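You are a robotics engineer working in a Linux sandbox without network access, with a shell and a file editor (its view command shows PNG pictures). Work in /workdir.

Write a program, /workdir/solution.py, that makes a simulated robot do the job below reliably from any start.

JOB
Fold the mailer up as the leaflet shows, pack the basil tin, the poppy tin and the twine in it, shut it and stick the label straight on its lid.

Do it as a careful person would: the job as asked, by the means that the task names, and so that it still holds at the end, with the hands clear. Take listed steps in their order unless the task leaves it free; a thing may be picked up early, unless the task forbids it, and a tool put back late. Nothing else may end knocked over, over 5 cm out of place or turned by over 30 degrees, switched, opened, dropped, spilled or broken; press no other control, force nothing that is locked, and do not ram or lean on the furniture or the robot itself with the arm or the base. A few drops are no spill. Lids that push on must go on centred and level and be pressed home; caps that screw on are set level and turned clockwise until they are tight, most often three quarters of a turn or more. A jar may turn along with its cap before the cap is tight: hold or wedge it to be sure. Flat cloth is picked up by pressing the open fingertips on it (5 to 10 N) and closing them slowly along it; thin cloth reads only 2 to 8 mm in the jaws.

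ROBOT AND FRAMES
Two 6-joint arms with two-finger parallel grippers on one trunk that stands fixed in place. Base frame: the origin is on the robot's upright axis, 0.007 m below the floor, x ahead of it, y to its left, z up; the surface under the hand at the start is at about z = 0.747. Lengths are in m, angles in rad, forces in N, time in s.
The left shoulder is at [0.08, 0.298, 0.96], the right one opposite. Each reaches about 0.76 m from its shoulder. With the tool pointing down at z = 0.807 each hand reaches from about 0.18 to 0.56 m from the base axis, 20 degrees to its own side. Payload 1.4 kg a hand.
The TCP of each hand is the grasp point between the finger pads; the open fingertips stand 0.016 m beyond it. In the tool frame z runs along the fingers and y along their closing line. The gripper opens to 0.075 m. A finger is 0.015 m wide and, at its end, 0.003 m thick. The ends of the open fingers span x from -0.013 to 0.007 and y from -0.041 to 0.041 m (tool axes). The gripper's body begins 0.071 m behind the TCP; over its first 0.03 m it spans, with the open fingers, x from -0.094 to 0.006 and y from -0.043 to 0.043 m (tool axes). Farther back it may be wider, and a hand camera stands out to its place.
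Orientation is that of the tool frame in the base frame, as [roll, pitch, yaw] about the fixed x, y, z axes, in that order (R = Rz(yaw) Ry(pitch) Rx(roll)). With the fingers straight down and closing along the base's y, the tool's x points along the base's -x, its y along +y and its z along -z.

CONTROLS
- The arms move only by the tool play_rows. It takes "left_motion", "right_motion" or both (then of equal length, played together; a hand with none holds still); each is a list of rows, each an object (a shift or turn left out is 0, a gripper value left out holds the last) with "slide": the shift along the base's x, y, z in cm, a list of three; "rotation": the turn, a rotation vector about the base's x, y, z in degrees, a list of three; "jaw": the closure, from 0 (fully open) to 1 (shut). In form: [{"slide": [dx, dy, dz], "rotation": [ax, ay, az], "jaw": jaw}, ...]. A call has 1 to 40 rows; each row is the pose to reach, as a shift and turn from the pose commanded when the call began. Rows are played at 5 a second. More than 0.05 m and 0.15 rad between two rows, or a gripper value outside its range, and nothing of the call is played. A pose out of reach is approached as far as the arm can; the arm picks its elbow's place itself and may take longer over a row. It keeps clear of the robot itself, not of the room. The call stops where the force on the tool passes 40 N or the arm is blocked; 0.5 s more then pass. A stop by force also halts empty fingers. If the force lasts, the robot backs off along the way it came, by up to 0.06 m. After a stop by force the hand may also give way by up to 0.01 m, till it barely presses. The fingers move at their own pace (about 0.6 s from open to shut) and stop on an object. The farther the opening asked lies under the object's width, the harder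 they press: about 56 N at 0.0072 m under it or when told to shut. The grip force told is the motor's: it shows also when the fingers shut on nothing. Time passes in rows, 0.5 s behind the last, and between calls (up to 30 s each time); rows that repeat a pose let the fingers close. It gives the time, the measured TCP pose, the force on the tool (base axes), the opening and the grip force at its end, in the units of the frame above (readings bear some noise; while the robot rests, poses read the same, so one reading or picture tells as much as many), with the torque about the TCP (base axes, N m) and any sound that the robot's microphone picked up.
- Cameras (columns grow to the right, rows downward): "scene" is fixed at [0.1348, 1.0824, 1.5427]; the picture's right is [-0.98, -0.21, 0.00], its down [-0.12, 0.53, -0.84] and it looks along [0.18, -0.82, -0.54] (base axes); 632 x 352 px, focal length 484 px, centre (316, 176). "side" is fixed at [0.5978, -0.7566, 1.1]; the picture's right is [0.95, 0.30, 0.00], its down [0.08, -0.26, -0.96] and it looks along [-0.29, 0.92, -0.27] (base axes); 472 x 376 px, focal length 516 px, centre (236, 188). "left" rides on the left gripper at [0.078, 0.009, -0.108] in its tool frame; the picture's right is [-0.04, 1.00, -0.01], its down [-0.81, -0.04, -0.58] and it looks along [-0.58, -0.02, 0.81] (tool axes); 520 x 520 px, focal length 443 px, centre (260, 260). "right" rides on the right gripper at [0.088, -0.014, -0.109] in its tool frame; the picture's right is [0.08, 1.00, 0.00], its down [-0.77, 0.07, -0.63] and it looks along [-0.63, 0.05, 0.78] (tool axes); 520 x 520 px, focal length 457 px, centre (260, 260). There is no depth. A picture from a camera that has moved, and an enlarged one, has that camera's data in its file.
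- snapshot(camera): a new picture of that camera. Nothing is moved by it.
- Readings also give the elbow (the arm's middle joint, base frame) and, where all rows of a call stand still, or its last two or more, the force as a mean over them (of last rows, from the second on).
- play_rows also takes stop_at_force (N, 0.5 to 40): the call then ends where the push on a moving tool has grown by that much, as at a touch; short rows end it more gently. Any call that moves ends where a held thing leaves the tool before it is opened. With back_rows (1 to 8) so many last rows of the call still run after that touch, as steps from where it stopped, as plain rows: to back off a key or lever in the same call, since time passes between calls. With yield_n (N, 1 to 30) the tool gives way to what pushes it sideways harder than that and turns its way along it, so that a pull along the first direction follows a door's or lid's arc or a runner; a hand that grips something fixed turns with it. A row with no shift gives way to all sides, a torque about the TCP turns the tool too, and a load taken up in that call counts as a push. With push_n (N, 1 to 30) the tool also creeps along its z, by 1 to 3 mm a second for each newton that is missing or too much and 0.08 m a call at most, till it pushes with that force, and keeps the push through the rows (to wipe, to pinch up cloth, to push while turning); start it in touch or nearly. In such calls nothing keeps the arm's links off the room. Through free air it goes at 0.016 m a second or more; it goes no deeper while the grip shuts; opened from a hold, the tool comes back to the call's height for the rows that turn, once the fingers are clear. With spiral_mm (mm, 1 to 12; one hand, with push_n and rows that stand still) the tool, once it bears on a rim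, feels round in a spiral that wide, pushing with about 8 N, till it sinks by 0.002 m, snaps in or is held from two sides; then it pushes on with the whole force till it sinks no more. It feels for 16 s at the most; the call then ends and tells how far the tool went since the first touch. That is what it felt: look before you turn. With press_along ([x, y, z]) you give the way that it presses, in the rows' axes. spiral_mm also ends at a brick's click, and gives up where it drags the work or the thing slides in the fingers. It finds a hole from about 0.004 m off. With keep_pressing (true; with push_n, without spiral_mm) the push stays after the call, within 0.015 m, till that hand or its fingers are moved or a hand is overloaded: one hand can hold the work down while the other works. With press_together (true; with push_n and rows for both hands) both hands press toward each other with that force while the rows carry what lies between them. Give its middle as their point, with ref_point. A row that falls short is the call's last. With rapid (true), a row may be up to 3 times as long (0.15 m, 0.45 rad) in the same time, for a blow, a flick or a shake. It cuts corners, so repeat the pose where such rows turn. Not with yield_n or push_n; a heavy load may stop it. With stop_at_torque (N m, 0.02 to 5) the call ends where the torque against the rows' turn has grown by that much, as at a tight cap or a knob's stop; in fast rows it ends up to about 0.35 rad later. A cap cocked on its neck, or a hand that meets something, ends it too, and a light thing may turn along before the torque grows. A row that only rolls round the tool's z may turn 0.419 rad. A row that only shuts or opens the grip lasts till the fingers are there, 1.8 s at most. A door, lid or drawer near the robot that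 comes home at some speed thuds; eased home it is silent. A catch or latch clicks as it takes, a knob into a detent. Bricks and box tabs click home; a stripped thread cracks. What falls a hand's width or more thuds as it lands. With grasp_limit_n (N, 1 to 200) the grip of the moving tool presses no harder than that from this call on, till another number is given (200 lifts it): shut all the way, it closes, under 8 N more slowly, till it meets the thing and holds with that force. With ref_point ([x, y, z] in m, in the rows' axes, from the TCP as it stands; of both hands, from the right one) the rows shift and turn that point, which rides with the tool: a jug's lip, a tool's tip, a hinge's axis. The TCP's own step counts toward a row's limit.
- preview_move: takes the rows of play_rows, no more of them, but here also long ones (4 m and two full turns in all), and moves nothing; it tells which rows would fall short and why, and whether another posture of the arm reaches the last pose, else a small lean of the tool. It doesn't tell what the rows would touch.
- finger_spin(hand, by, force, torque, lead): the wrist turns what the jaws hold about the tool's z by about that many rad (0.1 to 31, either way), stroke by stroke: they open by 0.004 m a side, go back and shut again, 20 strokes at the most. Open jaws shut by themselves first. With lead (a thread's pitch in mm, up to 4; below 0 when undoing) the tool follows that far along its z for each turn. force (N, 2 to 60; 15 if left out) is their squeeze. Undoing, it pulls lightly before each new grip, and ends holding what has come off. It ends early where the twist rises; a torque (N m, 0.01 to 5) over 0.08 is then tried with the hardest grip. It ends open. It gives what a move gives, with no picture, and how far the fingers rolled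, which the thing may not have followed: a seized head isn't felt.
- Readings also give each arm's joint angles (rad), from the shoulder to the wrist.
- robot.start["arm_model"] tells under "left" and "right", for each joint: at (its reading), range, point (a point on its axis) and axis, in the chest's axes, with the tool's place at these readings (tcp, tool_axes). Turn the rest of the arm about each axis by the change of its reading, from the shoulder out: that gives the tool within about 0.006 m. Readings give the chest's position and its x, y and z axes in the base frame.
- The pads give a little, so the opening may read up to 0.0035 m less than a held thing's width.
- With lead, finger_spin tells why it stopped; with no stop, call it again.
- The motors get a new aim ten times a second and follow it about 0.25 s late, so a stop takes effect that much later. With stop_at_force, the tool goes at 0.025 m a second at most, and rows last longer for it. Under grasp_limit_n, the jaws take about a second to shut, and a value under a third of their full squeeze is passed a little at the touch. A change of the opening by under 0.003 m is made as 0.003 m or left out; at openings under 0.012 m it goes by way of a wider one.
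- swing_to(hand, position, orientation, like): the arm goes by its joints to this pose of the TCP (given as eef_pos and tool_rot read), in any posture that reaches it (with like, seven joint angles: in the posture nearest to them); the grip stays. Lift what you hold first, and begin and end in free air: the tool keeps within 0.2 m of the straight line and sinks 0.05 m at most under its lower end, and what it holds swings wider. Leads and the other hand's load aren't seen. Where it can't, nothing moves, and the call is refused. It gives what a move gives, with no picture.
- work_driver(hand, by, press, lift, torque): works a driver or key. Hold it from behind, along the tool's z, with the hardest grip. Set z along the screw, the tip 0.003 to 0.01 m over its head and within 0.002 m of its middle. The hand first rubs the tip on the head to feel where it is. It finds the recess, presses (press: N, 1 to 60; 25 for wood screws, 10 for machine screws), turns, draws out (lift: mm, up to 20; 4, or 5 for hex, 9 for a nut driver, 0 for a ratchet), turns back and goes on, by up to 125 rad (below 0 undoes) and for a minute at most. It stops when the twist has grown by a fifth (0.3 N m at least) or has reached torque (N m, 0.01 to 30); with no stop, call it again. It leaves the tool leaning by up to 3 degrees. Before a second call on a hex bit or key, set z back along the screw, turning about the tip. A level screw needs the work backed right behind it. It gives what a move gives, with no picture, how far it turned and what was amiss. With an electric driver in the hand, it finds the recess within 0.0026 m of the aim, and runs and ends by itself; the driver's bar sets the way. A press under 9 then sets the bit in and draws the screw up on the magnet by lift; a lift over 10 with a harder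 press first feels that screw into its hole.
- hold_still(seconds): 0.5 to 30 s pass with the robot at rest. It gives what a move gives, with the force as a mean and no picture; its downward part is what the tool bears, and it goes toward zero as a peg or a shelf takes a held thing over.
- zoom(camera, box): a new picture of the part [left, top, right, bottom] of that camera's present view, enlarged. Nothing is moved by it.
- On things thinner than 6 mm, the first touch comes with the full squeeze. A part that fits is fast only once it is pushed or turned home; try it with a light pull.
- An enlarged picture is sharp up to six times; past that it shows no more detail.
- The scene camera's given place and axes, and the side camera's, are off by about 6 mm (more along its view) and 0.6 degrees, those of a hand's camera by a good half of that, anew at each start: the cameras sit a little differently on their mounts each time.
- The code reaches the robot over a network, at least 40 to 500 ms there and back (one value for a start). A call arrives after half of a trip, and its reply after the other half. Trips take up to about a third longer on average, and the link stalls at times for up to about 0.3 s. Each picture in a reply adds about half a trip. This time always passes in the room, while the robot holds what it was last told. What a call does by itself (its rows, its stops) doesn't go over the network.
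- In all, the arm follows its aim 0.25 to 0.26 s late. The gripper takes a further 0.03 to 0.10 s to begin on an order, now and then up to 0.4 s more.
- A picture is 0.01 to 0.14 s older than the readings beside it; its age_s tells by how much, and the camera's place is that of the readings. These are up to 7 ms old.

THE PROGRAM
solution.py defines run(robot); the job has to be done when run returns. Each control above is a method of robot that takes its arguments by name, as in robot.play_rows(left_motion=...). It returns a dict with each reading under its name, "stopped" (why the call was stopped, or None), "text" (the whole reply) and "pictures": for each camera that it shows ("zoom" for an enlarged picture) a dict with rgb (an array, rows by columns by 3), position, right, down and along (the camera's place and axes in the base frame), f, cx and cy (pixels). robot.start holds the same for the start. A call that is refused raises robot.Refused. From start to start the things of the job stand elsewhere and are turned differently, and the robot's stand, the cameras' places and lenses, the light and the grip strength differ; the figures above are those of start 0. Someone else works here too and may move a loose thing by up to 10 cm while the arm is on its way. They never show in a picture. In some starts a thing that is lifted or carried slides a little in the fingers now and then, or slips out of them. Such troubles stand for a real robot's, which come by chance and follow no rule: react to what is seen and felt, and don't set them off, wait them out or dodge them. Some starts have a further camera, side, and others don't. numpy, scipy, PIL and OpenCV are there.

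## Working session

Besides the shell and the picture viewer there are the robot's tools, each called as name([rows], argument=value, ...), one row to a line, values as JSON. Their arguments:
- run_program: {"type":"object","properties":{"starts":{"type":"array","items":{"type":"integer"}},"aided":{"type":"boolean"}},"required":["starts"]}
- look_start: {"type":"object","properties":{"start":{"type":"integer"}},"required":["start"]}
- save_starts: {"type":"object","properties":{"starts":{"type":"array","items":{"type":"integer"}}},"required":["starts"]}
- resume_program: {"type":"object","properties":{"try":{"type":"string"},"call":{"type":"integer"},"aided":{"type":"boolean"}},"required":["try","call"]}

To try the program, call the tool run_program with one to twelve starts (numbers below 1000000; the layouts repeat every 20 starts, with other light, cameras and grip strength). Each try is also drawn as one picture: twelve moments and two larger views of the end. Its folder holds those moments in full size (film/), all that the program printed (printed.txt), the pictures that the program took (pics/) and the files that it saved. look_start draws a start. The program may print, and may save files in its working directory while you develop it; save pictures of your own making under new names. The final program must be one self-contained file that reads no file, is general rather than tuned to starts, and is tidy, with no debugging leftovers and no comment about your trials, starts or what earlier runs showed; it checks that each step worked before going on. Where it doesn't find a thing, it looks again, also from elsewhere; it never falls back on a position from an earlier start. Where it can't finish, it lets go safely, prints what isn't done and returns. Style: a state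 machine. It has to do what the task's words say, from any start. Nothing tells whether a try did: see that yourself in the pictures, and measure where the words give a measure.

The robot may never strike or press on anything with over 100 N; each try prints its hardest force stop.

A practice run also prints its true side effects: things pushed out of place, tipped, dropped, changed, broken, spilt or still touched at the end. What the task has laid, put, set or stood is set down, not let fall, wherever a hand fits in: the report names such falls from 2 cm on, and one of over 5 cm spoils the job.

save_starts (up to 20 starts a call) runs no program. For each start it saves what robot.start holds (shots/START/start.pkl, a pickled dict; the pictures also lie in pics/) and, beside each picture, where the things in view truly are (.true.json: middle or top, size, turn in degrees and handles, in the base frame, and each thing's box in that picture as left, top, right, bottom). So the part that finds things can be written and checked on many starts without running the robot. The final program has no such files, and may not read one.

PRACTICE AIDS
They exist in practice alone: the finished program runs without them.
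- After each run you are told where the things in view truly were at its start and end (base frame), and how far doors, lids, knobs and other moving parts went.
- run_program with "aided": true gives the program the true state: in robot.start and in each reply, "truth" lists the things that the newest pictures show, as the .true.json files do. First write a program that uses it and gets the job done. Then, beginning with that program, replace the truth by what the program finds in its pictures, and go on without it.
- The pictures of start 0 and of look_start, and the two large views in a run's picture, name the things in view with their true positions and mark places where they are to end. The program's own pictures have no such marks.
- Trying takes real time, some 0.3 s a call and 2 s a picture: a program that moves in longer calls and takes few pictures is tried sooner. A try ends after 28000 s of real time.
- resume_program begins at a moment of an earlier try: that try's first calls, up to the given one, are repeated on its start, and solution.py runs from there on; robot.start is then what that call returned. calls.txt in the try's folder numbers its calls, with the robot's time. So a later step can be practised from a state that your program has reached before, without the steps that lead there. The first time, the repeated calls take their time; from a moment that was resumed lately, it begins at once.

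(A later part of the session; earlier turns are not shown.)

View /workdir/v/a.png

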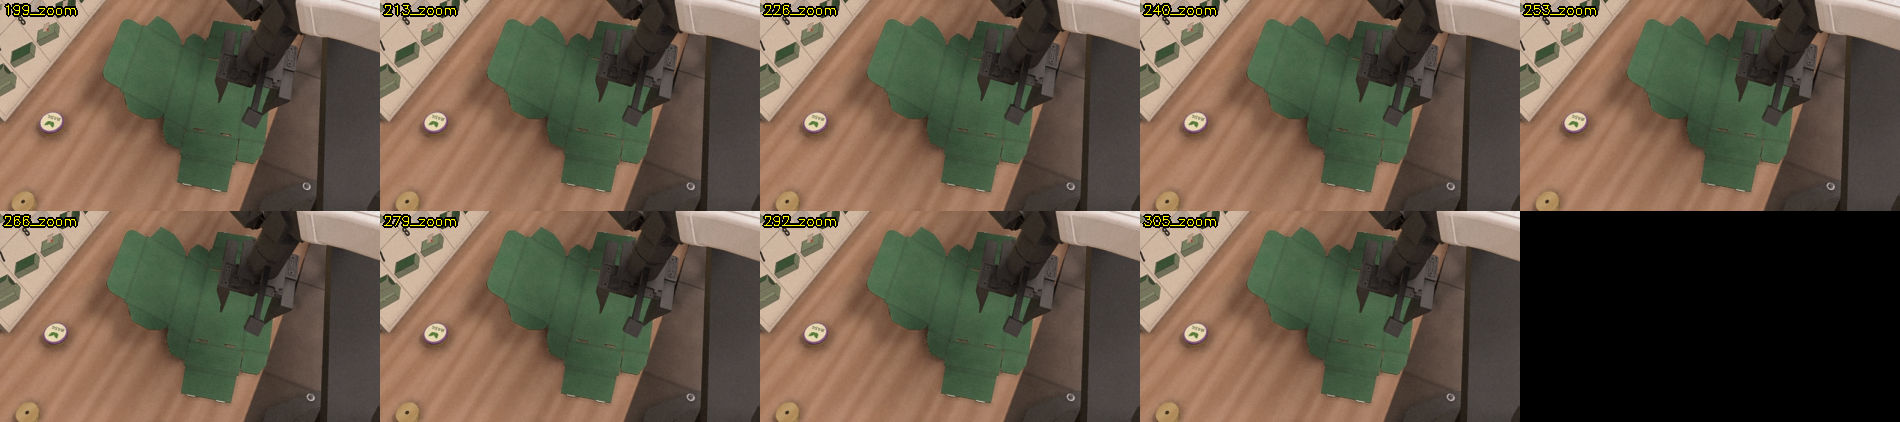

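```bash
cd /workdir && ls && wc -l src/*.py exp/dev.py tools/*.py && cat mk && cat src/a_kin.py src/b_model.py
```

```text
__pycache__
dryall
exp
last
mk
old
pics
runs
shots
solution.py
src
start0
tools
v
   151 src/a_kin.py
    96 src/b_model.py
   174 src/c_vision.py
   297 src/d_arm.py
   152 src/e_site.py
    89 src/f_job.py
   394 src/g_fold.py
   159 src/h_pack.py
   135 src/i_main.py
   105 exp/dev.py
    13 tools/att.py
    33 tools/calfit.py
    59 tools/dry.py
     8 tools/ed.py
     8 tools/lay.py
    22 tools/layouts.py
    17 tools/lens.py
    18 tools/load.py
    16 tools/mont.py
    17 tools/plot.py
    26 tools/probe.py
    32 tools/stations.py
    18 tools/util.py
  2039 total
#!/bin/bash
cd /workdir; cat src/*.py exp/dev.py > solution.py; echo "$*" >> solution.py; [ -n "$E" ] && cat exp/$E.py >> solution.py; python3 -m py_compile solution.py; date
import re
from collections import Counter
from enum import Enum
from functools import lru_cache, partial
from itertools import product

import cv2
import numpy as np
from scipy.optimize import least_squares
from scipy.spatial import cKDTree
from scipy.spatial.distance import cdist
from scipy.spatial.transform import Rotation

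X, Y, Z = np.eye(3)


# ---------------------------------------------------------------- geometry

def vec(*values):
    return np.array(values, float)


def unit(v):
    return v / np.linalg.norm(v, axis=-1, keepdims=True)


def rotvec(v):
    """Rotation matrix of a rotation vector in rad."""
    return cv2.Rodrigues(np.asarray(v, float))[0]


def rot(axis, degrees):
    return rotvec(np.radians(degrees) * np.asarray(axis))


def rot_log(R):
    return Rotation.from_matrix(R).as_rotvec()


def pose(p=(0, 0, 0), R=np.eye(3)):
    T = np.eye(4)
    T[:3, :3], T[:3, 3] = R, p
    return T


def inv(T):
    return pose(-T[:3, :3].T @ T[:3, 3], T[:3, :3].T)


def apply(T, points):
    return np.asarray(points, float) @ T[:3, :3].T + T[:3, 3]


def yaw_of(T):
    return np.degrees(np.arctan2(T[1, 0], T[0, 0]))


def nudge(v):
    """Small pose from a shift (mm) and a rotation vector (rad)."""
    return pose(v[:3], rotvec(v[3:6]))


def hinge(point, axis, degrees):
    R = rot(axis, degrees)
    return pose(point - R @ point, R)


def blend(A, B, t):
    turn = rot_log(A[:3, :3].T @ B[:3, :3])
    return pose(A[:3, 3] + t * (B[:3, 3] - A[:3, 3]), A[:3, :3] @ rotvec(t * turn))


def apart(A, B):
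    """Distance (mm) and angle (rad) between two poses."""
    return np.linalg.norm(A[:3, 3] - B[:3, 3]), np.linalg.norm(rot_log(A[:3, :3].T @ B[:3, :3]))


# -------------------------------------------------------------- kinematics

class Chain:
    """Kinematics of one arm. Joints: yaw, shoulder, elbow, wrist pitch, wrist swing, roll."""

    OFFSET, UPPER, FORE, CRANK, WRIST = 20.0, 264.0, 252.24, 0.2402, 74.0
    TCP = vec(44.0, 0.0, 166.3)
    MASSES = vec(0, 1.47, 0.98, 0.47, 0.4, 0.7)
    USED = [0, 1, 3, 4, 5, 6]
    ZERO = vec(0, 0, 0, 0, np.pi / 2, 0)

    def __init__(self, model, chest):
        mirror = np.sign(model["axis"][0][2])
        self.signs = vec(mirror, 1, 1, 1, mirror, mirror)
        self.base = 1000 * (vec(*model["point"][0][:2], model["point"][1][2]) + chest)
        ends = np.array([self.joints(end) for end in np.array(model["range"]).T])
        self.low, self.high = ends.min(0), ends.max(0)
        self.low[2] = self.CRANK + 0.15

    def joints(self, reading):
        return (np.asarray(reading)[self.USED] - self.ZERO) * self.signs

    def frames(self, q):
        """Tool pose, and a point on each joint's axis with that axis."""
        heading = rotvec(q[0] * Z)
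        out, across = heading[:, 0], heading[:, 1]

        def link(length, angle):
            return length * (np.sin(angle) * out + np.cos(angle) * Z)

        shoulder = self.base + self.OFFSET * out
        elbow = shoulder + link(self.UPPER, q[1])
        wrist = elbow + link(self.FORE, q[1] + q[2] - self.CRANK)
        centre = wrist + link(self.WRIST, q[1:4].sum())
        pitched = heading @ rotvec(q[1:4].sum() * Y)
        R = pitched @ rotvec(q[4] * X) @ rotvec(q[5] * Z)
        points = np.array([self.base, shoulder, elbow, wrist, centre, centre])
        axes = np.array([Z, across, across, across, pitched[:, 0], R[:, 2]])
        return pose(centre + R @ self.TCP, R), points, axes

    def forward(self, q):
        return self.frames(q)[0]

    def jacobian(self, q):
        T, points, axes = self.frames(q)
        return np.vstack([np.cross(axes, T[:3, 3] - points).T, axes.T])

    def load(self, q):
        """Rough torque (N m) that the arm's own weight puts on each joint."""
        T, points, axes = self.frames(q)
        centres = np.vstack([points[0], (points[1:4] + points[2:5]) / 2, points[4], points[4] + 80 * T[:3, 2]])
        levers = np.einsum("jk,jkc->jc", np.triu(np.tile(self.MASSES, (6, 1))), centres - points[:, None])
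        return np.sum(np.cross(levers, -0.00981 * Z) * axes, 1)

    def inverse(self, T):
        """Elbow-up joint angles of a tool pose; too far out, the elbow comes out straight, beyond its stop."""
        centre = T[:3, 3] - T[:3, :3] @ self.TCP - self.base
        yaw = np.arctan2(centre[1], centre[0])
        R = rotvec(-yaw * Z) @ T[:3, :3]
        pitch = np.arctan2(R[0, 2], R[2, 2]) % (2 * np.pi)
        swing, roll = -np.arcsin(np.clip(R[1, 2], -1, 1)), np.arctan2(R[1, 0], R[1, 1])
        out = np.hypot(*centre[:2]) - self.OFFSET - self.WRIST * np.sin(pitch)
        up = centre[2] - self.WRIST * np.cos(pitch)
        cosine = np.clip((out ** 2 + up ** 2 - self.UPPER ** 2 - self.FORE ** 2) / (2 * self.UPPER * self.FORE), -1, 1)
        bend = np.arccos(cosine)
        shoulder = np.arctan2(out, up) - np.arctan2(self.FORE * np.sin(bend), self.UPPER + self.FORE * cosine)
        elbow = bend + self.CRANK
        return vec(yaw, shoulder, elbow, pitch - shoulder - elbow, swing, roll)

    def margin(self, q):
        """How far (rad) the nearest joint stays from its stop."""
        return min((q - self.low).min(), (self.high - q).min())


# ------------------------------------------------------- the mailer's shape
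# Mailer frame: origin in the middle of the floor panel, x toward the lid, y to the left; mm.

CARD = 3.0


def mirrored(half):
    return half + [(x, -y) for x, y in half[::-1] if y]


def mailer_panels():
    """Each panel's parent, a point and the axis of its crease, and its outline in the flat blank."""
    panels = {
        "floor": (None, None, None, mirrored([(-54, 103.3), (54, 103.3)])),
        "front": ("floor", -54 * X, Y, mirrored([(-97.7, 0), (-99.2, 5.5), (-103.2, 9.5), (-108.7, 11),
                                                  (-108.7, 101.6), (-54, 101.6)])),
        "back": ("floor", 54 * X, -Y, mirrored([(54, 101.6), (109.5, 101.6)])),
        "lid": ("back", 108.8 * X, -Y, mirrored([(109.5, 93.6), (214.5, 93.6)])),
        "flap": ("lid", 213 * X, -Y, mirrored([(214.5, 88.4), (241.5, 88.4), (249.9, 86.7), (257.1, 82),
                                               (261.8, 74.8), (263.5, 66.4)])),
    }
    ear = [(57.3, 101.6), (57.3, 146.3), (62.3, 151.3), (90.8, 151.3), (105.2, 126.5), (106.8, 101.6)]
    wing = [(111.8, 93.6), (113.2, 100), (117.5, 108.5), (124, 116.5), (133, 124), (144, 131.8), (156.3, 139.3),
            (191.7, 139.3), (207.8, 93.6)]
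    for side, s in (("left", 1), ("right", -1)):
        for name, parent, crease, outline in (
                ("front ear", "front", 100, [(-x, y) for x, y in ear]),
                ("back ear", "back", 100, ear),
                ("outer", "floor", 103.3, [(-55.5, 103.3), (-55.5, 159.8), (55.5, 159.8), (55.5, 103.3)]),
                ("top", side + " outer", 158.3, [(-51.5, 159.8), (-51.5, 165.1), (51.5, 165.1), (51.5, 159.8)]),
                ("inner", side + " top", 165.1, [(-51.5, 165.1), (-48.8, 219.3), (48.8, 219.3), (51.5, 165.1)]),
                ("wing", "lid", 92.3, wing)):
            panels[f"{side} {name}"] = (parent, s * crease * Y, s * X, [(x, s * y) for x, y in outline])
    return panels


PANELS = mailer_panels()


def panel_poses(folds):
    """Pose of each panel in the mailer frame, from the fold angles in degrees."""
    poses = {}
    for name, (parent, point, axis, _) in PANELS.items():
        poses[name] = poses[parent] @ hinge(point, axis, folds.get(name, 0)) if parent else np.eye(4)
    return poses


def within(outline, points):
    """Which of the points lie inside the polygon."""
    x, y = points[..., 0], points[..., 1]
    inside = np.zeros(x.shape, bool)
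    for (x0, y0), (x1, y1) in zip(outline, np.roll(outline, -1, 0)):
        if y0 != y1:
            inside ^= ((y0 > y) != (y1 > y)) & (x < x0 + (y - y0) * (x1 - x0) / (y1 - y0))
    return inside


def rim(outline, step):
    """Points along a polygon, with their outward normals."""
    points, normals = [], []
    corners = np.c_[np.array(outline, float), np.zeros(len(outline))]
    for a, b in zip(corners, np.roll(corners, -1, 0)):
        count = max(1, round(np.linalg.norm(b - a) / step))
        normal = unit(np.cross(b - a, Z))
        if within(outline, (a + b) / 2 + 0.1 * normal):
            normal = -normal
        points += [a + (b - a) * (k + 0.5) / count for k in range(count)]
        normals += [normal] * count
    return np.array(points), np.array(normals)


def cut_edges(step):
    """Points along the blank's cut edges, their outward normals and their panels."""
    parts = []
    for name, panel in PANELS.items():
        points, normals = rim(panel[3], step)
        joined = np.any([within(other[3], points + reach * normals)
                         for other in PANELS.values() for reach in (0.5, 3)], axis=0)
        parts.append((points[~joined], normals[~joined], np.full((~joined).sum(), name)))
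    return [np.concatenate(column) for column in zip(*parts)]



def surface(outline, step):
    """Points that cover a polygon."""
    low, high = np.min(outline, 0), np.max(outline, 0)
    grid = np.array([(x, y, 0) for x, y in product(*map(np.arange, low + step / 2, high, (step, step)))])
    return np.vstack([grid[within(outline, grid)], rim(outline, step)[0]])


SURFACES = {name: surface(panel[3], 6) for name, panel in PANELS.items()}


def card_points(mailer, folds):
    return np.vstack([apply(mailer @ T, SURFACES[name]) for name, T in panel_poses(folds).items()])
```

```bash
cd /workdir && cat src/d_arm.py
```

```text
# -------------------------------------------------------------------- arms

OPEN = 75.0
TIP = pose(16 * Z)


class Trouble(Exception):
    """A step did not work."""


def pointing(fingers, camera):
    """Hand orientation from the way the fingers point and the side on which the camera stands out."""
    z = unit(np.asarray(fingers, float))
    y = unit(np.cross(z, camera))
    return np.array([np.cross(y, z), y, z]).T


@lru_cache(None)
def hand_shape(gap):
    """Balls (x, y, z, radius) that outline a hand, in the frame of its fingertips."""
    balls = []
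    for back in (0, 8, 15, 22, 32, 42, 50, 57, 69):
        reach = np.interp(back, (0, 22, 42, 57), (7, 29, 55, 94))
        thick = np.interp(back, (0, 27, 69), (1.6, 6.5, 23.7))
        balls += [(x, s * (gap / 2 + y), -back, 0) for x in np.linspace(6.5, -reach, 2 + back // 12)
                  for y in (0, thick) for s in (1, -1)]
    balls += [(x, y, -92, 12) for x in np.linspace(-82, -6, 5) for y in np.linspace(-31, 31, 4)]
    balls += [(-44, 0, z, 33) for z in (-125, -150)] + [(-44, 0, -182, 42)]
    return np.array(balls + [(x, 0, -124, 8) for x in (10, 30, 50)] + [(85, 0, -124, 25)])


class Arm:
    """One arm: what it was told, what it reads, and where its fingertips truly are."""

    # Errors of the readings: base pose, joint zeros, sag per torque, joint scale, camera mount, lens.
    BASE, ZERO, SAG, SCALE, MOUNT, LENS = (slice(6 * k, 6 * k + 6) for k in range(6))
    SPREAD = np.r_[15, 15, 15, 0.015, 0.015, 0.02, 0.01, 0.02, 0.02, 0.05, 0.03, 0.06,
                   1e-6, 0.001, 0.001, 0.01, 0.008, 1e-6, [0.005] * 6, 3, 3, 3, [0.005] * 3, 0.008, 0.004, 0.004]
    PLAY = vec(3.5, 2.0, 1.2, 1.1, 2.2, 1.3) / 1000
    STIFFNESS = vec(80, 80, 80, 10, 10, 10)
    MIDDLE = vec(0, 0.8, 1.5, 0.6, 0, 0)

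    def __init__(self, side, start):
        self.side, self.sign = side, 1 if side == "left" else -1
        self.chain = Chain(start["arm_model"][side], np.array(start["chest position"]))
        self.errors = np.zeros(len(self.SPREAD))
        self.friction, self.bias = vec(6.5, 27, 16, 18, 17, 15) / 1000, vec(0, -4.5, -1.5, 0, 0, 0) / 1000
        self.aim = self.read_pose(start)
        self.way, self.gap_aim = np.zeros(6), 1000 * start[side + "_finger_gap"]
        self.push, self.turned, self.carrying = np.zeros(3), None, []
        self.mount, self.sights, self.fingers = None, [], []
        self.update(start)
        self.goal = self.tip

    def read_pose(self, reply):
        turn = Rotation.from_euler("xyz", reply[self.side + "_tool_rot"]).as_matrix()
        return pose(1000 * np.array(reply[self.side + "_eef_pos"]), turn)

    def update(self, reply):
        self.read = self.read_pose(reply)
        self.q = self.chain.joints(reply[self.side + "_joint angles"])
        finer = self.chain.inverse(self.read)
        if np.abs(finer - self.q).max() < 0.01:
            self.q = finer
        self.lag = self.chain.inverse(self.aim) - self.q
        self.slack = np.clip((self.lag - self.bias) / self.friction, -1, 1)
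        self.gap = 1000 * reply[self.side + "_finger_gap"]
        self.force = np.array(reply[self.side + "_ft_force"])

    def joint_errors(self, q, slack, errors):
        return (errors[self.ZERO] + errors[self.SAG] * self.chain.load(q) + errors[self.SCALE] * (q - self.MIDDLE)
                - self.PLAY * slack)

    def tip_at(self, q, slack, errors):
        true = self.chain.forward(q + self.joint_errors(q, slack, errors))
        return self.base_error(errors) @ true @ TIP

    def base_error(self, errors):
        return pose(self.chain.base) @ nudge(errors[self.BASE]) @ pose(-self.chain.base)

    @property
    def tip(self):
        return self.tip_at(self.q, self.slack, self.errors)

    def joints_for(self, tip):
        """The readings at which the fingertips truly stand at this pose."""
        true = self.chain.inverse(inv(self.base_error(self.errors)) @ tip @ inv(TIP))
        return true - self.joint_errors(true - self.errors[self.ZERO], 0, self.errors)

    def margin(self, tip):
        return self.chain.margin(self.joints_for(tip))

    def joints_near(self, tip):
        """The same, but clear of the joints' stops: where need be the hand turns a little about its fingertips."""
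        def misfit(q):
            T = self.tip_at(q, 0, self.errors)
            return np.r_[(T - tip)[:3, 3], 15 * rot_log(T[:3, :3] @ tip[:3, :3].T)]

        q, bounds = self.joints_for(tip), (self.chain.low + 0.08, self.chain.high - 0.08)
        if self.chain.margin(q) < 0.08:
            q = least_squares(misfit, np.clip(q, *bounds), lambda q: np.vstack([self.levers(q), 15 * self.chain.jacobian(q)[3:]]),
                              bounds, "dogbox", xtol=1e-4, max_nfev=60).x
            if np.any(apart(self.tip_at(q, 0, self.errors), tip) > vec(3, 0.5)):
                raise Trouble(f"the {self.side} arm can't reach {tip[:3, 3].round()}")
        return q

    def balls(self, q, gap):
        """Middles and radii of balls that outline the hand, what it carries and the forearm."""
        (*_, elbow, wrist, centre, _), (*_, pitch, swing, _) = self.chain.frames(q)[1:]
        hand = np.vstack([hand_shape(round(self.gap if self.carrying else gap)), *self.carrying])
        links = np.vstack([np.linspace(wrist, elbow, 7), centre - 45 * swing, centre - 74 * swing, wrist + 10 * pitch, wrist - 10 * pitch])
        return (np.vstack([apply(self.tip_at(q, 0, self.errors), hand[:, :3]), apply(self.base_error(self.errors), links)]),
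                np.r_[hand[:, 3], 42, [36] * 6, 38, 38, 40, 40])

    def drag(self, q):
        """How far each moving joint trails its aim."""
        return self.friction + vec(0, 0.002 * (abs(self.chain.load(q)[1]) - 9), 0, 0, 0, 0)

    def levers(self, q):
        J = self.chain.jacobian(q)
        return J[:3] + np.cross(J[3:].T, TIP[2, 3] * J[3:, 5]).T

    def bend(self, q):
        """Matrix of how far (rad) the joints yield to a newton on the fingertips."""
        return (self.levers(q) / self.STIFFNESS).T / 1000

    def lead(self, q, way, push):
        """The aim that brings the joints to q against their friction and play, with the fingertips pushing."""
        return q + way * (self.drag(q) + self.PLAY) + self.bias + self.bend(q) @ push

    def give(self):
        """Matrix of how far (mm) the fingertips yield to a newton."""
        return self.levers(self.q) @ self.bend(self.q)

    def short(self):
        """What is left (mm) of the way to the goal."""
        return (self.goal - self.tip)[:3, 3]

    def place_camera(self, picture):
        """Corrects a picture's pose and lens by what is known of this arm's errors."""
        self.mount = inv(self.read @ TIP) @ picture.told
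        picture.pose = self.tip @ self.mount @ nudge(self.errors[self.MOUNT])
        self.lens = picture.f, picture.centre
        zoom, *shift = self.errors[self.LENS]
        picture.f, picture.centre = picture.f * (1 + zoom), picture.centre + picture.f * np.array(shift)

    def pixel_misfit(self, matches, camera, errors):
        points, pixels, normals = matches
        local, (zoom, *shift), (f, centre) = apply(inv(camera), points), errors[self.LENS], self.lens
        return np.sum((centre + f * ((1 + zoom) * local[:, :2] / local[:, 2:] + shift) - pixels) * normals, 1)

    def add_sight(self, matches, camera):
        """Keeps matches between known points and pixels, allowing for a little unmodelled error at each pose."""
        matches = [column[::len(column) // 100 + 1] for column in matches]
        r = self.pixel_misfit(matches, camera, self.errors)
        J = np.array([self.pixel_misfit(matches, camera @ nudge(v), self.errors) - r
                      for v in np.diag(np.repeat([0.5, 0.0015], 3))]).T
        noise = np.diag(0.7 ** 2 + 2 * r ** 2) + J @ J.T
        self.sights.append((self.q, self.slack, matches, np.linalg.inv(np.linalg.cholesky(noise))))

    def calibrate(self):
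        def misfit(errors):
            mount = self.mount @ nudge(errors[self.MOUNT])
            return np.concatenate(
                [self.pixel_misfit(matches, mount, errors) for matches in self.fingers]
                + [white @ self.pixel_misfit(matches, self.tip_at(q, slack, errors) @ mount, errors)
                   for q, slack, matches, white in self.sights])

        self.errors, _ = gauss_newton(misfit, self.errors, self.SPREAD, 2, 50)
        self.errors, _ = gauss_newton(misfit, self.errors, self.SPREAD, 1, 3)
        self.goal = self.tip


class Body:
    """Both arms and the cameras."""

    def __init__(self, robot):
        self.robot = robot
        self.left, self.right = self.arms = Arm("left", robot.start), Arm("right", robot.start)
        self.card_green = {"left": 0.3, "right": 0.3, "scene": 0.3}
        self.scene_error = np.eye(4)
        self.scene_view = Picture(robot.snapshot(camera="scene")["pictures"]["scene"])
        self.heard = ""

    def note(self, reply):
        for arm in self.arms:
            arm.update(reply)
        self.heard += " ".join(re.findall("heard:.*", reply["text"]))
        self.reply = reply

    def play(self, aims, **options):
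        """Plays lists of (joint aim, gap), one for each arm that moves, as rows."""
        steps = [{arm: (arm.chain.forward(np.clip(q, arm.chain.low + 0.01, arm.chain.high - 0.01)), gap)
                  for arm, (q, gap) in zip(aims, step)} for step in zip(*aims.values())]
        while steps:
            rows = [{arm: (arm.aim, arm.gap_aim) for arm in aims}]
            for ends in steps:
                last = rows[-1]
                parts = 1 + int(max(max(np.divide(apart(last[arm][0], ends[arm][0]), (49, 0.147))) for arm in aims))
                rows += [{arm: (blend(last[arm][0], end, (k + 1) / parts), gap) for arm, (end, gap) in ends.items()}
                         for k in range(parts)]
            chunk, steps = rows[1:41], rows[41:]
            motions = {arm.side + "_motion": [
                {"slide": ((T[:3, 3] - arm.aim[:3, 3]) / 10).tolist(),
                 "rotation": np.degrees(rot_log(T[:3, :3] @ arm.aim[:3, :3].T)).tolist(),
                 "jaw": float(np.clip(1 - gap / OPEN, 0, 1))} for T, gap in (row[arm] for row in chunk)] for arm in aims}
            reply = self.robot.play_rows(**motions, **options)
            ended = reply["stopped"] or re.search(rf"would meet|out of reach[^(]*\b{len(chunk)}\b", reply["text"])
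            for arm in aims:
                arm.aim, arm.gap_aim = (arm.read_pose(reply), chunk[-1][arm][1]) if ended else chunk[-1][arm]
            self.note(reply)
            if ended:
                self.regain()
            slipped = re.search(r"row (\d+).*left the tool", reply["text"])
            if slipped and not any(arm.carrying for arm in aims):
                steps = rows[int(slipped[1]) + 1:] or (rows[-1:] if len(chunk) > 1 else [])
            elif ended:
                for arm in aims:
                    arm.goal, arm.push, arm.turned = arm.tip, np.zeros(3), None
                raise Trouble(f"a move ended early: {reply['stopped'] or 'out of reach'}")

    def regain(self):
        """After a call that ended early the commanded poses are unknown; a swing to a given pose settles each."""
        for arm in self.arms:
            try:
                self.note(self.robot.swing_to(hand=arm.side, position=(arm.aim[:3, 3] / 1000).tolist(),
                                              orientation=Rotation.from_matrix(arm.aim[:3, :3]).as_euler("xyz").tolist()))
            except self.robot.Refused as e:
                print('regain refused', e)
                arm.aim = arm.read

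    def move(self, paths, speed=60.0, **options):
        """Moves one or both arms in step. A waypoint gives any of: fingertip pose, gap, force to push with."""
        aims = {arm: [] for arm in paths}
        last = {arm: [arm.gap_aim, arm.push, arm.goal] for arm in paths}
        turned = {arm: arm.q - arm.PLAY * arm.slack if arm.turned is None else arm.turned for arm in paths}
        ways = {arm: arm.way for arm in paths}
        for step in zip(*paths.values()):
            ends, count = {arm: list(last[arm]) for arm in paths}, 1
            for arm, waypoint in zip(paths, step):
                for part in waypoint if isinstance(waypoint, tuple) else [waypoint]:
                    ends[arm][np.ndim(part)] = part
                (gap0, push0, T0), (gap, push, T) = last[arm], ends[arm]
                change = (*apart(T0, T), abs(gap - gap0), np.linalg.norm(push - push0))
                count = max(count, 1 + int(max(change / vec(speed / 5, min(0.13, speed / 500), 20, speed / 20))))
            for arm in paths:
                (gap0, push0, T0), (gap, push, T) = last[arm], ends[arm]
                for t in np.arange(1, count + 1) / count:
                    q = arm.joints_near(blend(T0, T, t))
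                    moved = np.abs(q - turned[arm]) > 0.002
                    ways[arm] = np.where(moved, np.sign(q - turned[arm]), ways[arm])
                    turned[arm] = np.where(moved, q, turned[arm])
                    if T is T0:
                        strain = arm.bend(q) @ (push - push0)
                        ways[arm] = np.where(np.abs(strain) > arm.friction, np.sign(strain), ways[arm])
                    aims[arm].append((arm.lead(q, ways[arm], push0 + t * (push - push0)), gap0 + t * (gap - gap0)))
            last = ends
        for arm in paths:
            (_, arm.push, arm.goal), arm.way, arm.turned = last[arm], ways[arm], turned[arm]
        self.play(aims, **options)

    def settle(self, *arms, tolerance=1.2, tries=3):
        """Takes out what friction left of the last move; for hands in free air."""
        for _ in range(tries):
            aims = {}
            for arm in arms:
                if apart(arm.tip, arm.goal)[0] > tolerance:
                    q = arm.joints_near(arm.goal)
                    short = q - (arm.q - arm.PLAY * arm.slack)
                    back = short * arm.way < -0.003
                    arm.way = np.where(back, -arm.way, arm.way)
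                    aims[arm] = [(np.where(back, arm.lead(q, arm.way, arm.push), arm.q + arm.lag + short), arm.gap_aim)] * 2
            if not aims:
                return
            self.play(aims)

    def look(self, arm):
        data = self.robot.snapshot(camera=arm.side)["pictures"][arm.side]
        picture = Picture(data, self.card_green[arm.side])
        arm.place_camera(picture)
        return picture

    def overview(self, points=None):
        """A picture from the scene camera, enlarged about the given points."""
        self.scene_view.pose = self.scene_view.told @ self.scene_error
        if points is None:
            data = self.robot.snapshot(camera="scene")["pictures"]["scene"]
        else:
            pixels = self.scene_view.project(points).reshape(-1, 2)
            low = np.clip(pixels.min(0) - 4, 0, self.scene_view.size - 30)
            high = np.clip(pixels.max(0) + 4, low + 30, self.scene_view.size)
            data = self.robot.zoom(camera="scene", box=[int(v) for v in (*low, *high)])["pictures"]["zoom"]
        picture = Picture(data, self.card_green["scene"])
        picture.pose = picture.told @ self.scene_error
        return picture
```

```bash
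cd /workdir && cat src/e_site.py
```

```text
# ------------------------------------------------------------ hand placing

class Site:
    """Hand poses about a frame, written for the left hand and mirrored for the right one."""

    def __init__(self, frame, arm):
        self.frame, self.mirror = frame, vec(1, arm.sign, 1)

    def __call__(self, point, attitude, gap=0.0, finger=None):
        """Waypoint with the fingertips' middle at the point, or the tip of the finger that lies toward `finger`."""
        R = pointing(*(self.mirror * way for way in attitude))
        aside = 0 if finger is None else np.sign(R[:, 1] @ (self.mirror * finger)) * gap / 2
        return self.frame @ pose(self.mirror * point - aside * R[:, 1], R), gap

    def force(self, *newtons):
        return (self.frame[:3, :3] @ (self.mirror * newtons),)


def lean(ahead, inward, camera):
    """Attitude of fingers that point down, leaning by so many degrees ahead and toward the other arm."""
    return vec(np.tan(np.radians(ahead)), -np.tan(np.radians(inward)), -1), camera


def bulge(attitude, way, length):
    """How far the shut fingers stand out from their tips' middle in a direction, over so much of their length."""
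    outline = [(x, y * (1.6 + 0.18 * back), -back) for back in (0, length) for x in (6.5, -7 - back) for y in (1, -1)]
    return (np.array(outline) @ pointing(*attitude).T @ way).max()


def bearing(degrees):
    """Camera side that is turned outward from the robot's side by so much."""
    return rot(Z, -degrees) @ -X


def box_distance(points, low, high):
    beyond = np.maximum(np.subtract(low, points), np.subtract(points, high))
    return np.linalg.norm(np.maximum(beyond, 0), axis=-1) + np.minimum(beyond.max(-1), 0)


def feeder_distance(label, points):
    """Distance from the feeder, and from the end of the label that stands out over it."""
    local = apply(inv(label), points)
    return np.minimum(box_distance(local, (-20, -61, -99), (101, 61, 2)), box_distance(local, (-43, -31, -2), (0, 31, 2)))


def zone_distance(zones, point):
    """Distance along the table from the nearest of the zones, each given by points that span it."""
    return -max(cv2.pointPolygonTest(cv2.convexHull(zone[:, :2].astype(np.float32)), point[:2].tolist(), True)
                for zone in zones)


def swung(panel, degrees, point):
    """Where a point of the flat blank gets to when its panel alone is folded."""
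    return apply(hinge(*PANELS[panel][1:3], degrees), point)


class Good:
    """A tin or the twine: an upright drum."""

    def __init__(self, top, radius):
        self.top, self.radius = top, radius

    def distance(self, points):
        return np.maximum(np.hypot(*(points - self.top).T[:2]) - self.radius, points[:, 2] - self.top[2])


class Workplace(Body):
    """What is known of the things on the table, and moves that keep clear of them."""

    def __init__(self, robot):
        super().__init__(robot)
        self.mailer, self.folds, self.feeder, self.goods = None, dict.fromkeys(PANELS, 0.0), None, {}

    @property
    def table(self):
        return self.mailer[2, 3] - CARD / 2

    def other(self, arm):
        return self.left if arm is self.right else self.right

    def site(self, arm, offset=0 * Z):
        return Site(pose(offset) @ self.mailer @ pose(1.0 * Z), arm)

    def rest(self, arm):
        return pose((250, arm.sign * 430, 985), pointing((0.1, 0.1 * arm.sign, -1), (-1, -0.6 * arm.sign, 0))), OPEN

    def gauge(self, arm, *ignored):
        """A function that tells how much room (mm) the arm has at given joint angles and gap."""
        card, idle = cKDTree(card_points(self.mailer, self.folds)), self.other(arm)
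        middles, sizes = idle.balls(idle.q, idle.gap)
        obstacles = {"card": lambda points: card.query(points, distance_upper_bound=90)[0] - CARD,
                     "stand": lambda points: box_distance(points, (-200, -440, 0), (156, 440, 843)),
                     "arm": lambda points: (cdist(points, middles) - sizes).min(1) - 15,
                     **{name: good.distance for name, good in self.goods.items()}}
        if self.feeder is not None:
            obstacles["feeder"] = lambda points: feeder_distance(self.feeder, points)

        def room(q, gap):
            points, radii = arm.balls(q, gap)
            distances = [distance(points) for name, distance in obstacles.items() if name not in ignored]
            return (np.array(distances + [points[:, 2] - self.table + 20 * (radii == 0)]) - radii).min()

        return room

    def ease(self, arm, waypoints, room):
        """The least room at these waypoints, with the joints' stops counted in; below zero they can't be used."""
        joints = [(arm.joints_for(tip), gap) for tip, gap in waypoints]
        return min(min(200 * (arm.chain.margin(q) - 0.05), room(q, gap)) for q, gap in joints)

    def travel(self, arm, waypoint, speed=200):
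        """Takes a hand through free air, by the shortest of a few routes that keeps clear of everything."""
        (goal, gap), room = waypoint, self.gauge(arm)
        if np.allclose(goal, arm.goal) and gap == arm.gap_aim:
            return

        def detours(tip):
            ways = -70 * tip[:3, 2], 70 * Z, 150 * Z - 40 * X, vec(-20, 110 * arm.sign, 70)
            return [[]] + [[arm.joints_for(T)] for T in (pose(way) @ tip for way in ways) if arm.margin(T) > 0]

        ends = [arm.joints_near(arm.goal), arm.joints_near(goal)]
        middles = [[], [arm.joints_for(self.rest(arm)[0])]]
        routes = [np.array(ends[:1] + sum(stops, []) + ends[1:])
                  for stops in product(detours(arm.goal), middles, detours(goal))]
        first, last, best = room(ends[0], arm.gap), room(ends[1], gap), (-np.inf, None)
        for stops in sorted(routes, key=lambda route: np.abs(np.diff(route, axis=0)).sum()):
            joints = np.vstack([np.linspace(a, b, 2 + int(np.abs((b - a) * (2, 2, 1.5, 1, 1, 1)).max() / 0.11))[1:]
                                for a, b in zip(stops, stops[1:])])
            gaps, steps = np.linspace(arm.gap_aim, gap, len(joints) + 1)[1:], np.arange(len(joints))
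            wanted = np.minimum(first + 2 * steps, last + 2 * steps[::-1]).clip(max=20) - 2
            spare = min(room(q, g) - least for q, g, least in zip(joints, gaps, wanted))
            if spare > best[0] + 1:
                best = spare, [(arm.tip_at(q, 0, arm.errors), g) for q, g in zip(joints[:-1], gaps)]
            if spare >= 0:
                break
        self.trace(f'{arm.side} travel spare {best[0]:.0f} ends {first:.0f} {last:.0f}', best[0] < 0 or last < 2)
        if best[0] < -14:
            raise Trouble(f"the {arm.side} hand has no free way to {goal[:3, 3].round()}")
        self.move({arm: best[1] + [waypoint]}, speed)

    def view(self, arm, point, distance, turned=0):
        """Takes a picture of a point from above, with the camera's bearing as near to the given one as there is room."""
        room, options = self.gauge(arm), []
        toward = unit((arm.chain.base - point) * (1, 1, 0))
        for slant, side in product((10, 22, 35, 48), (0, 45, -45, 90, -90)):
            up = Z * np.cos(np.radians(slant)) + toward * np.sin(np.radians(slant))
            R = pointing(-up, rot(Z, -arm.sign * side) @ toward) @ rot(Y, 24)
            waypoint = pose(point + distance * up - R @ (85, 0, -124), R), arm.gap_aim if arm.carrying else OPEN
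            options.append((min(15, self.ease(arm, [waypoint], room)) - slant / 10 - abs(side - turned) / 45, waypoint))
        self.travel(arm, max(options, key=lambda option: option[0])[1])
        return self.look(arm)
```

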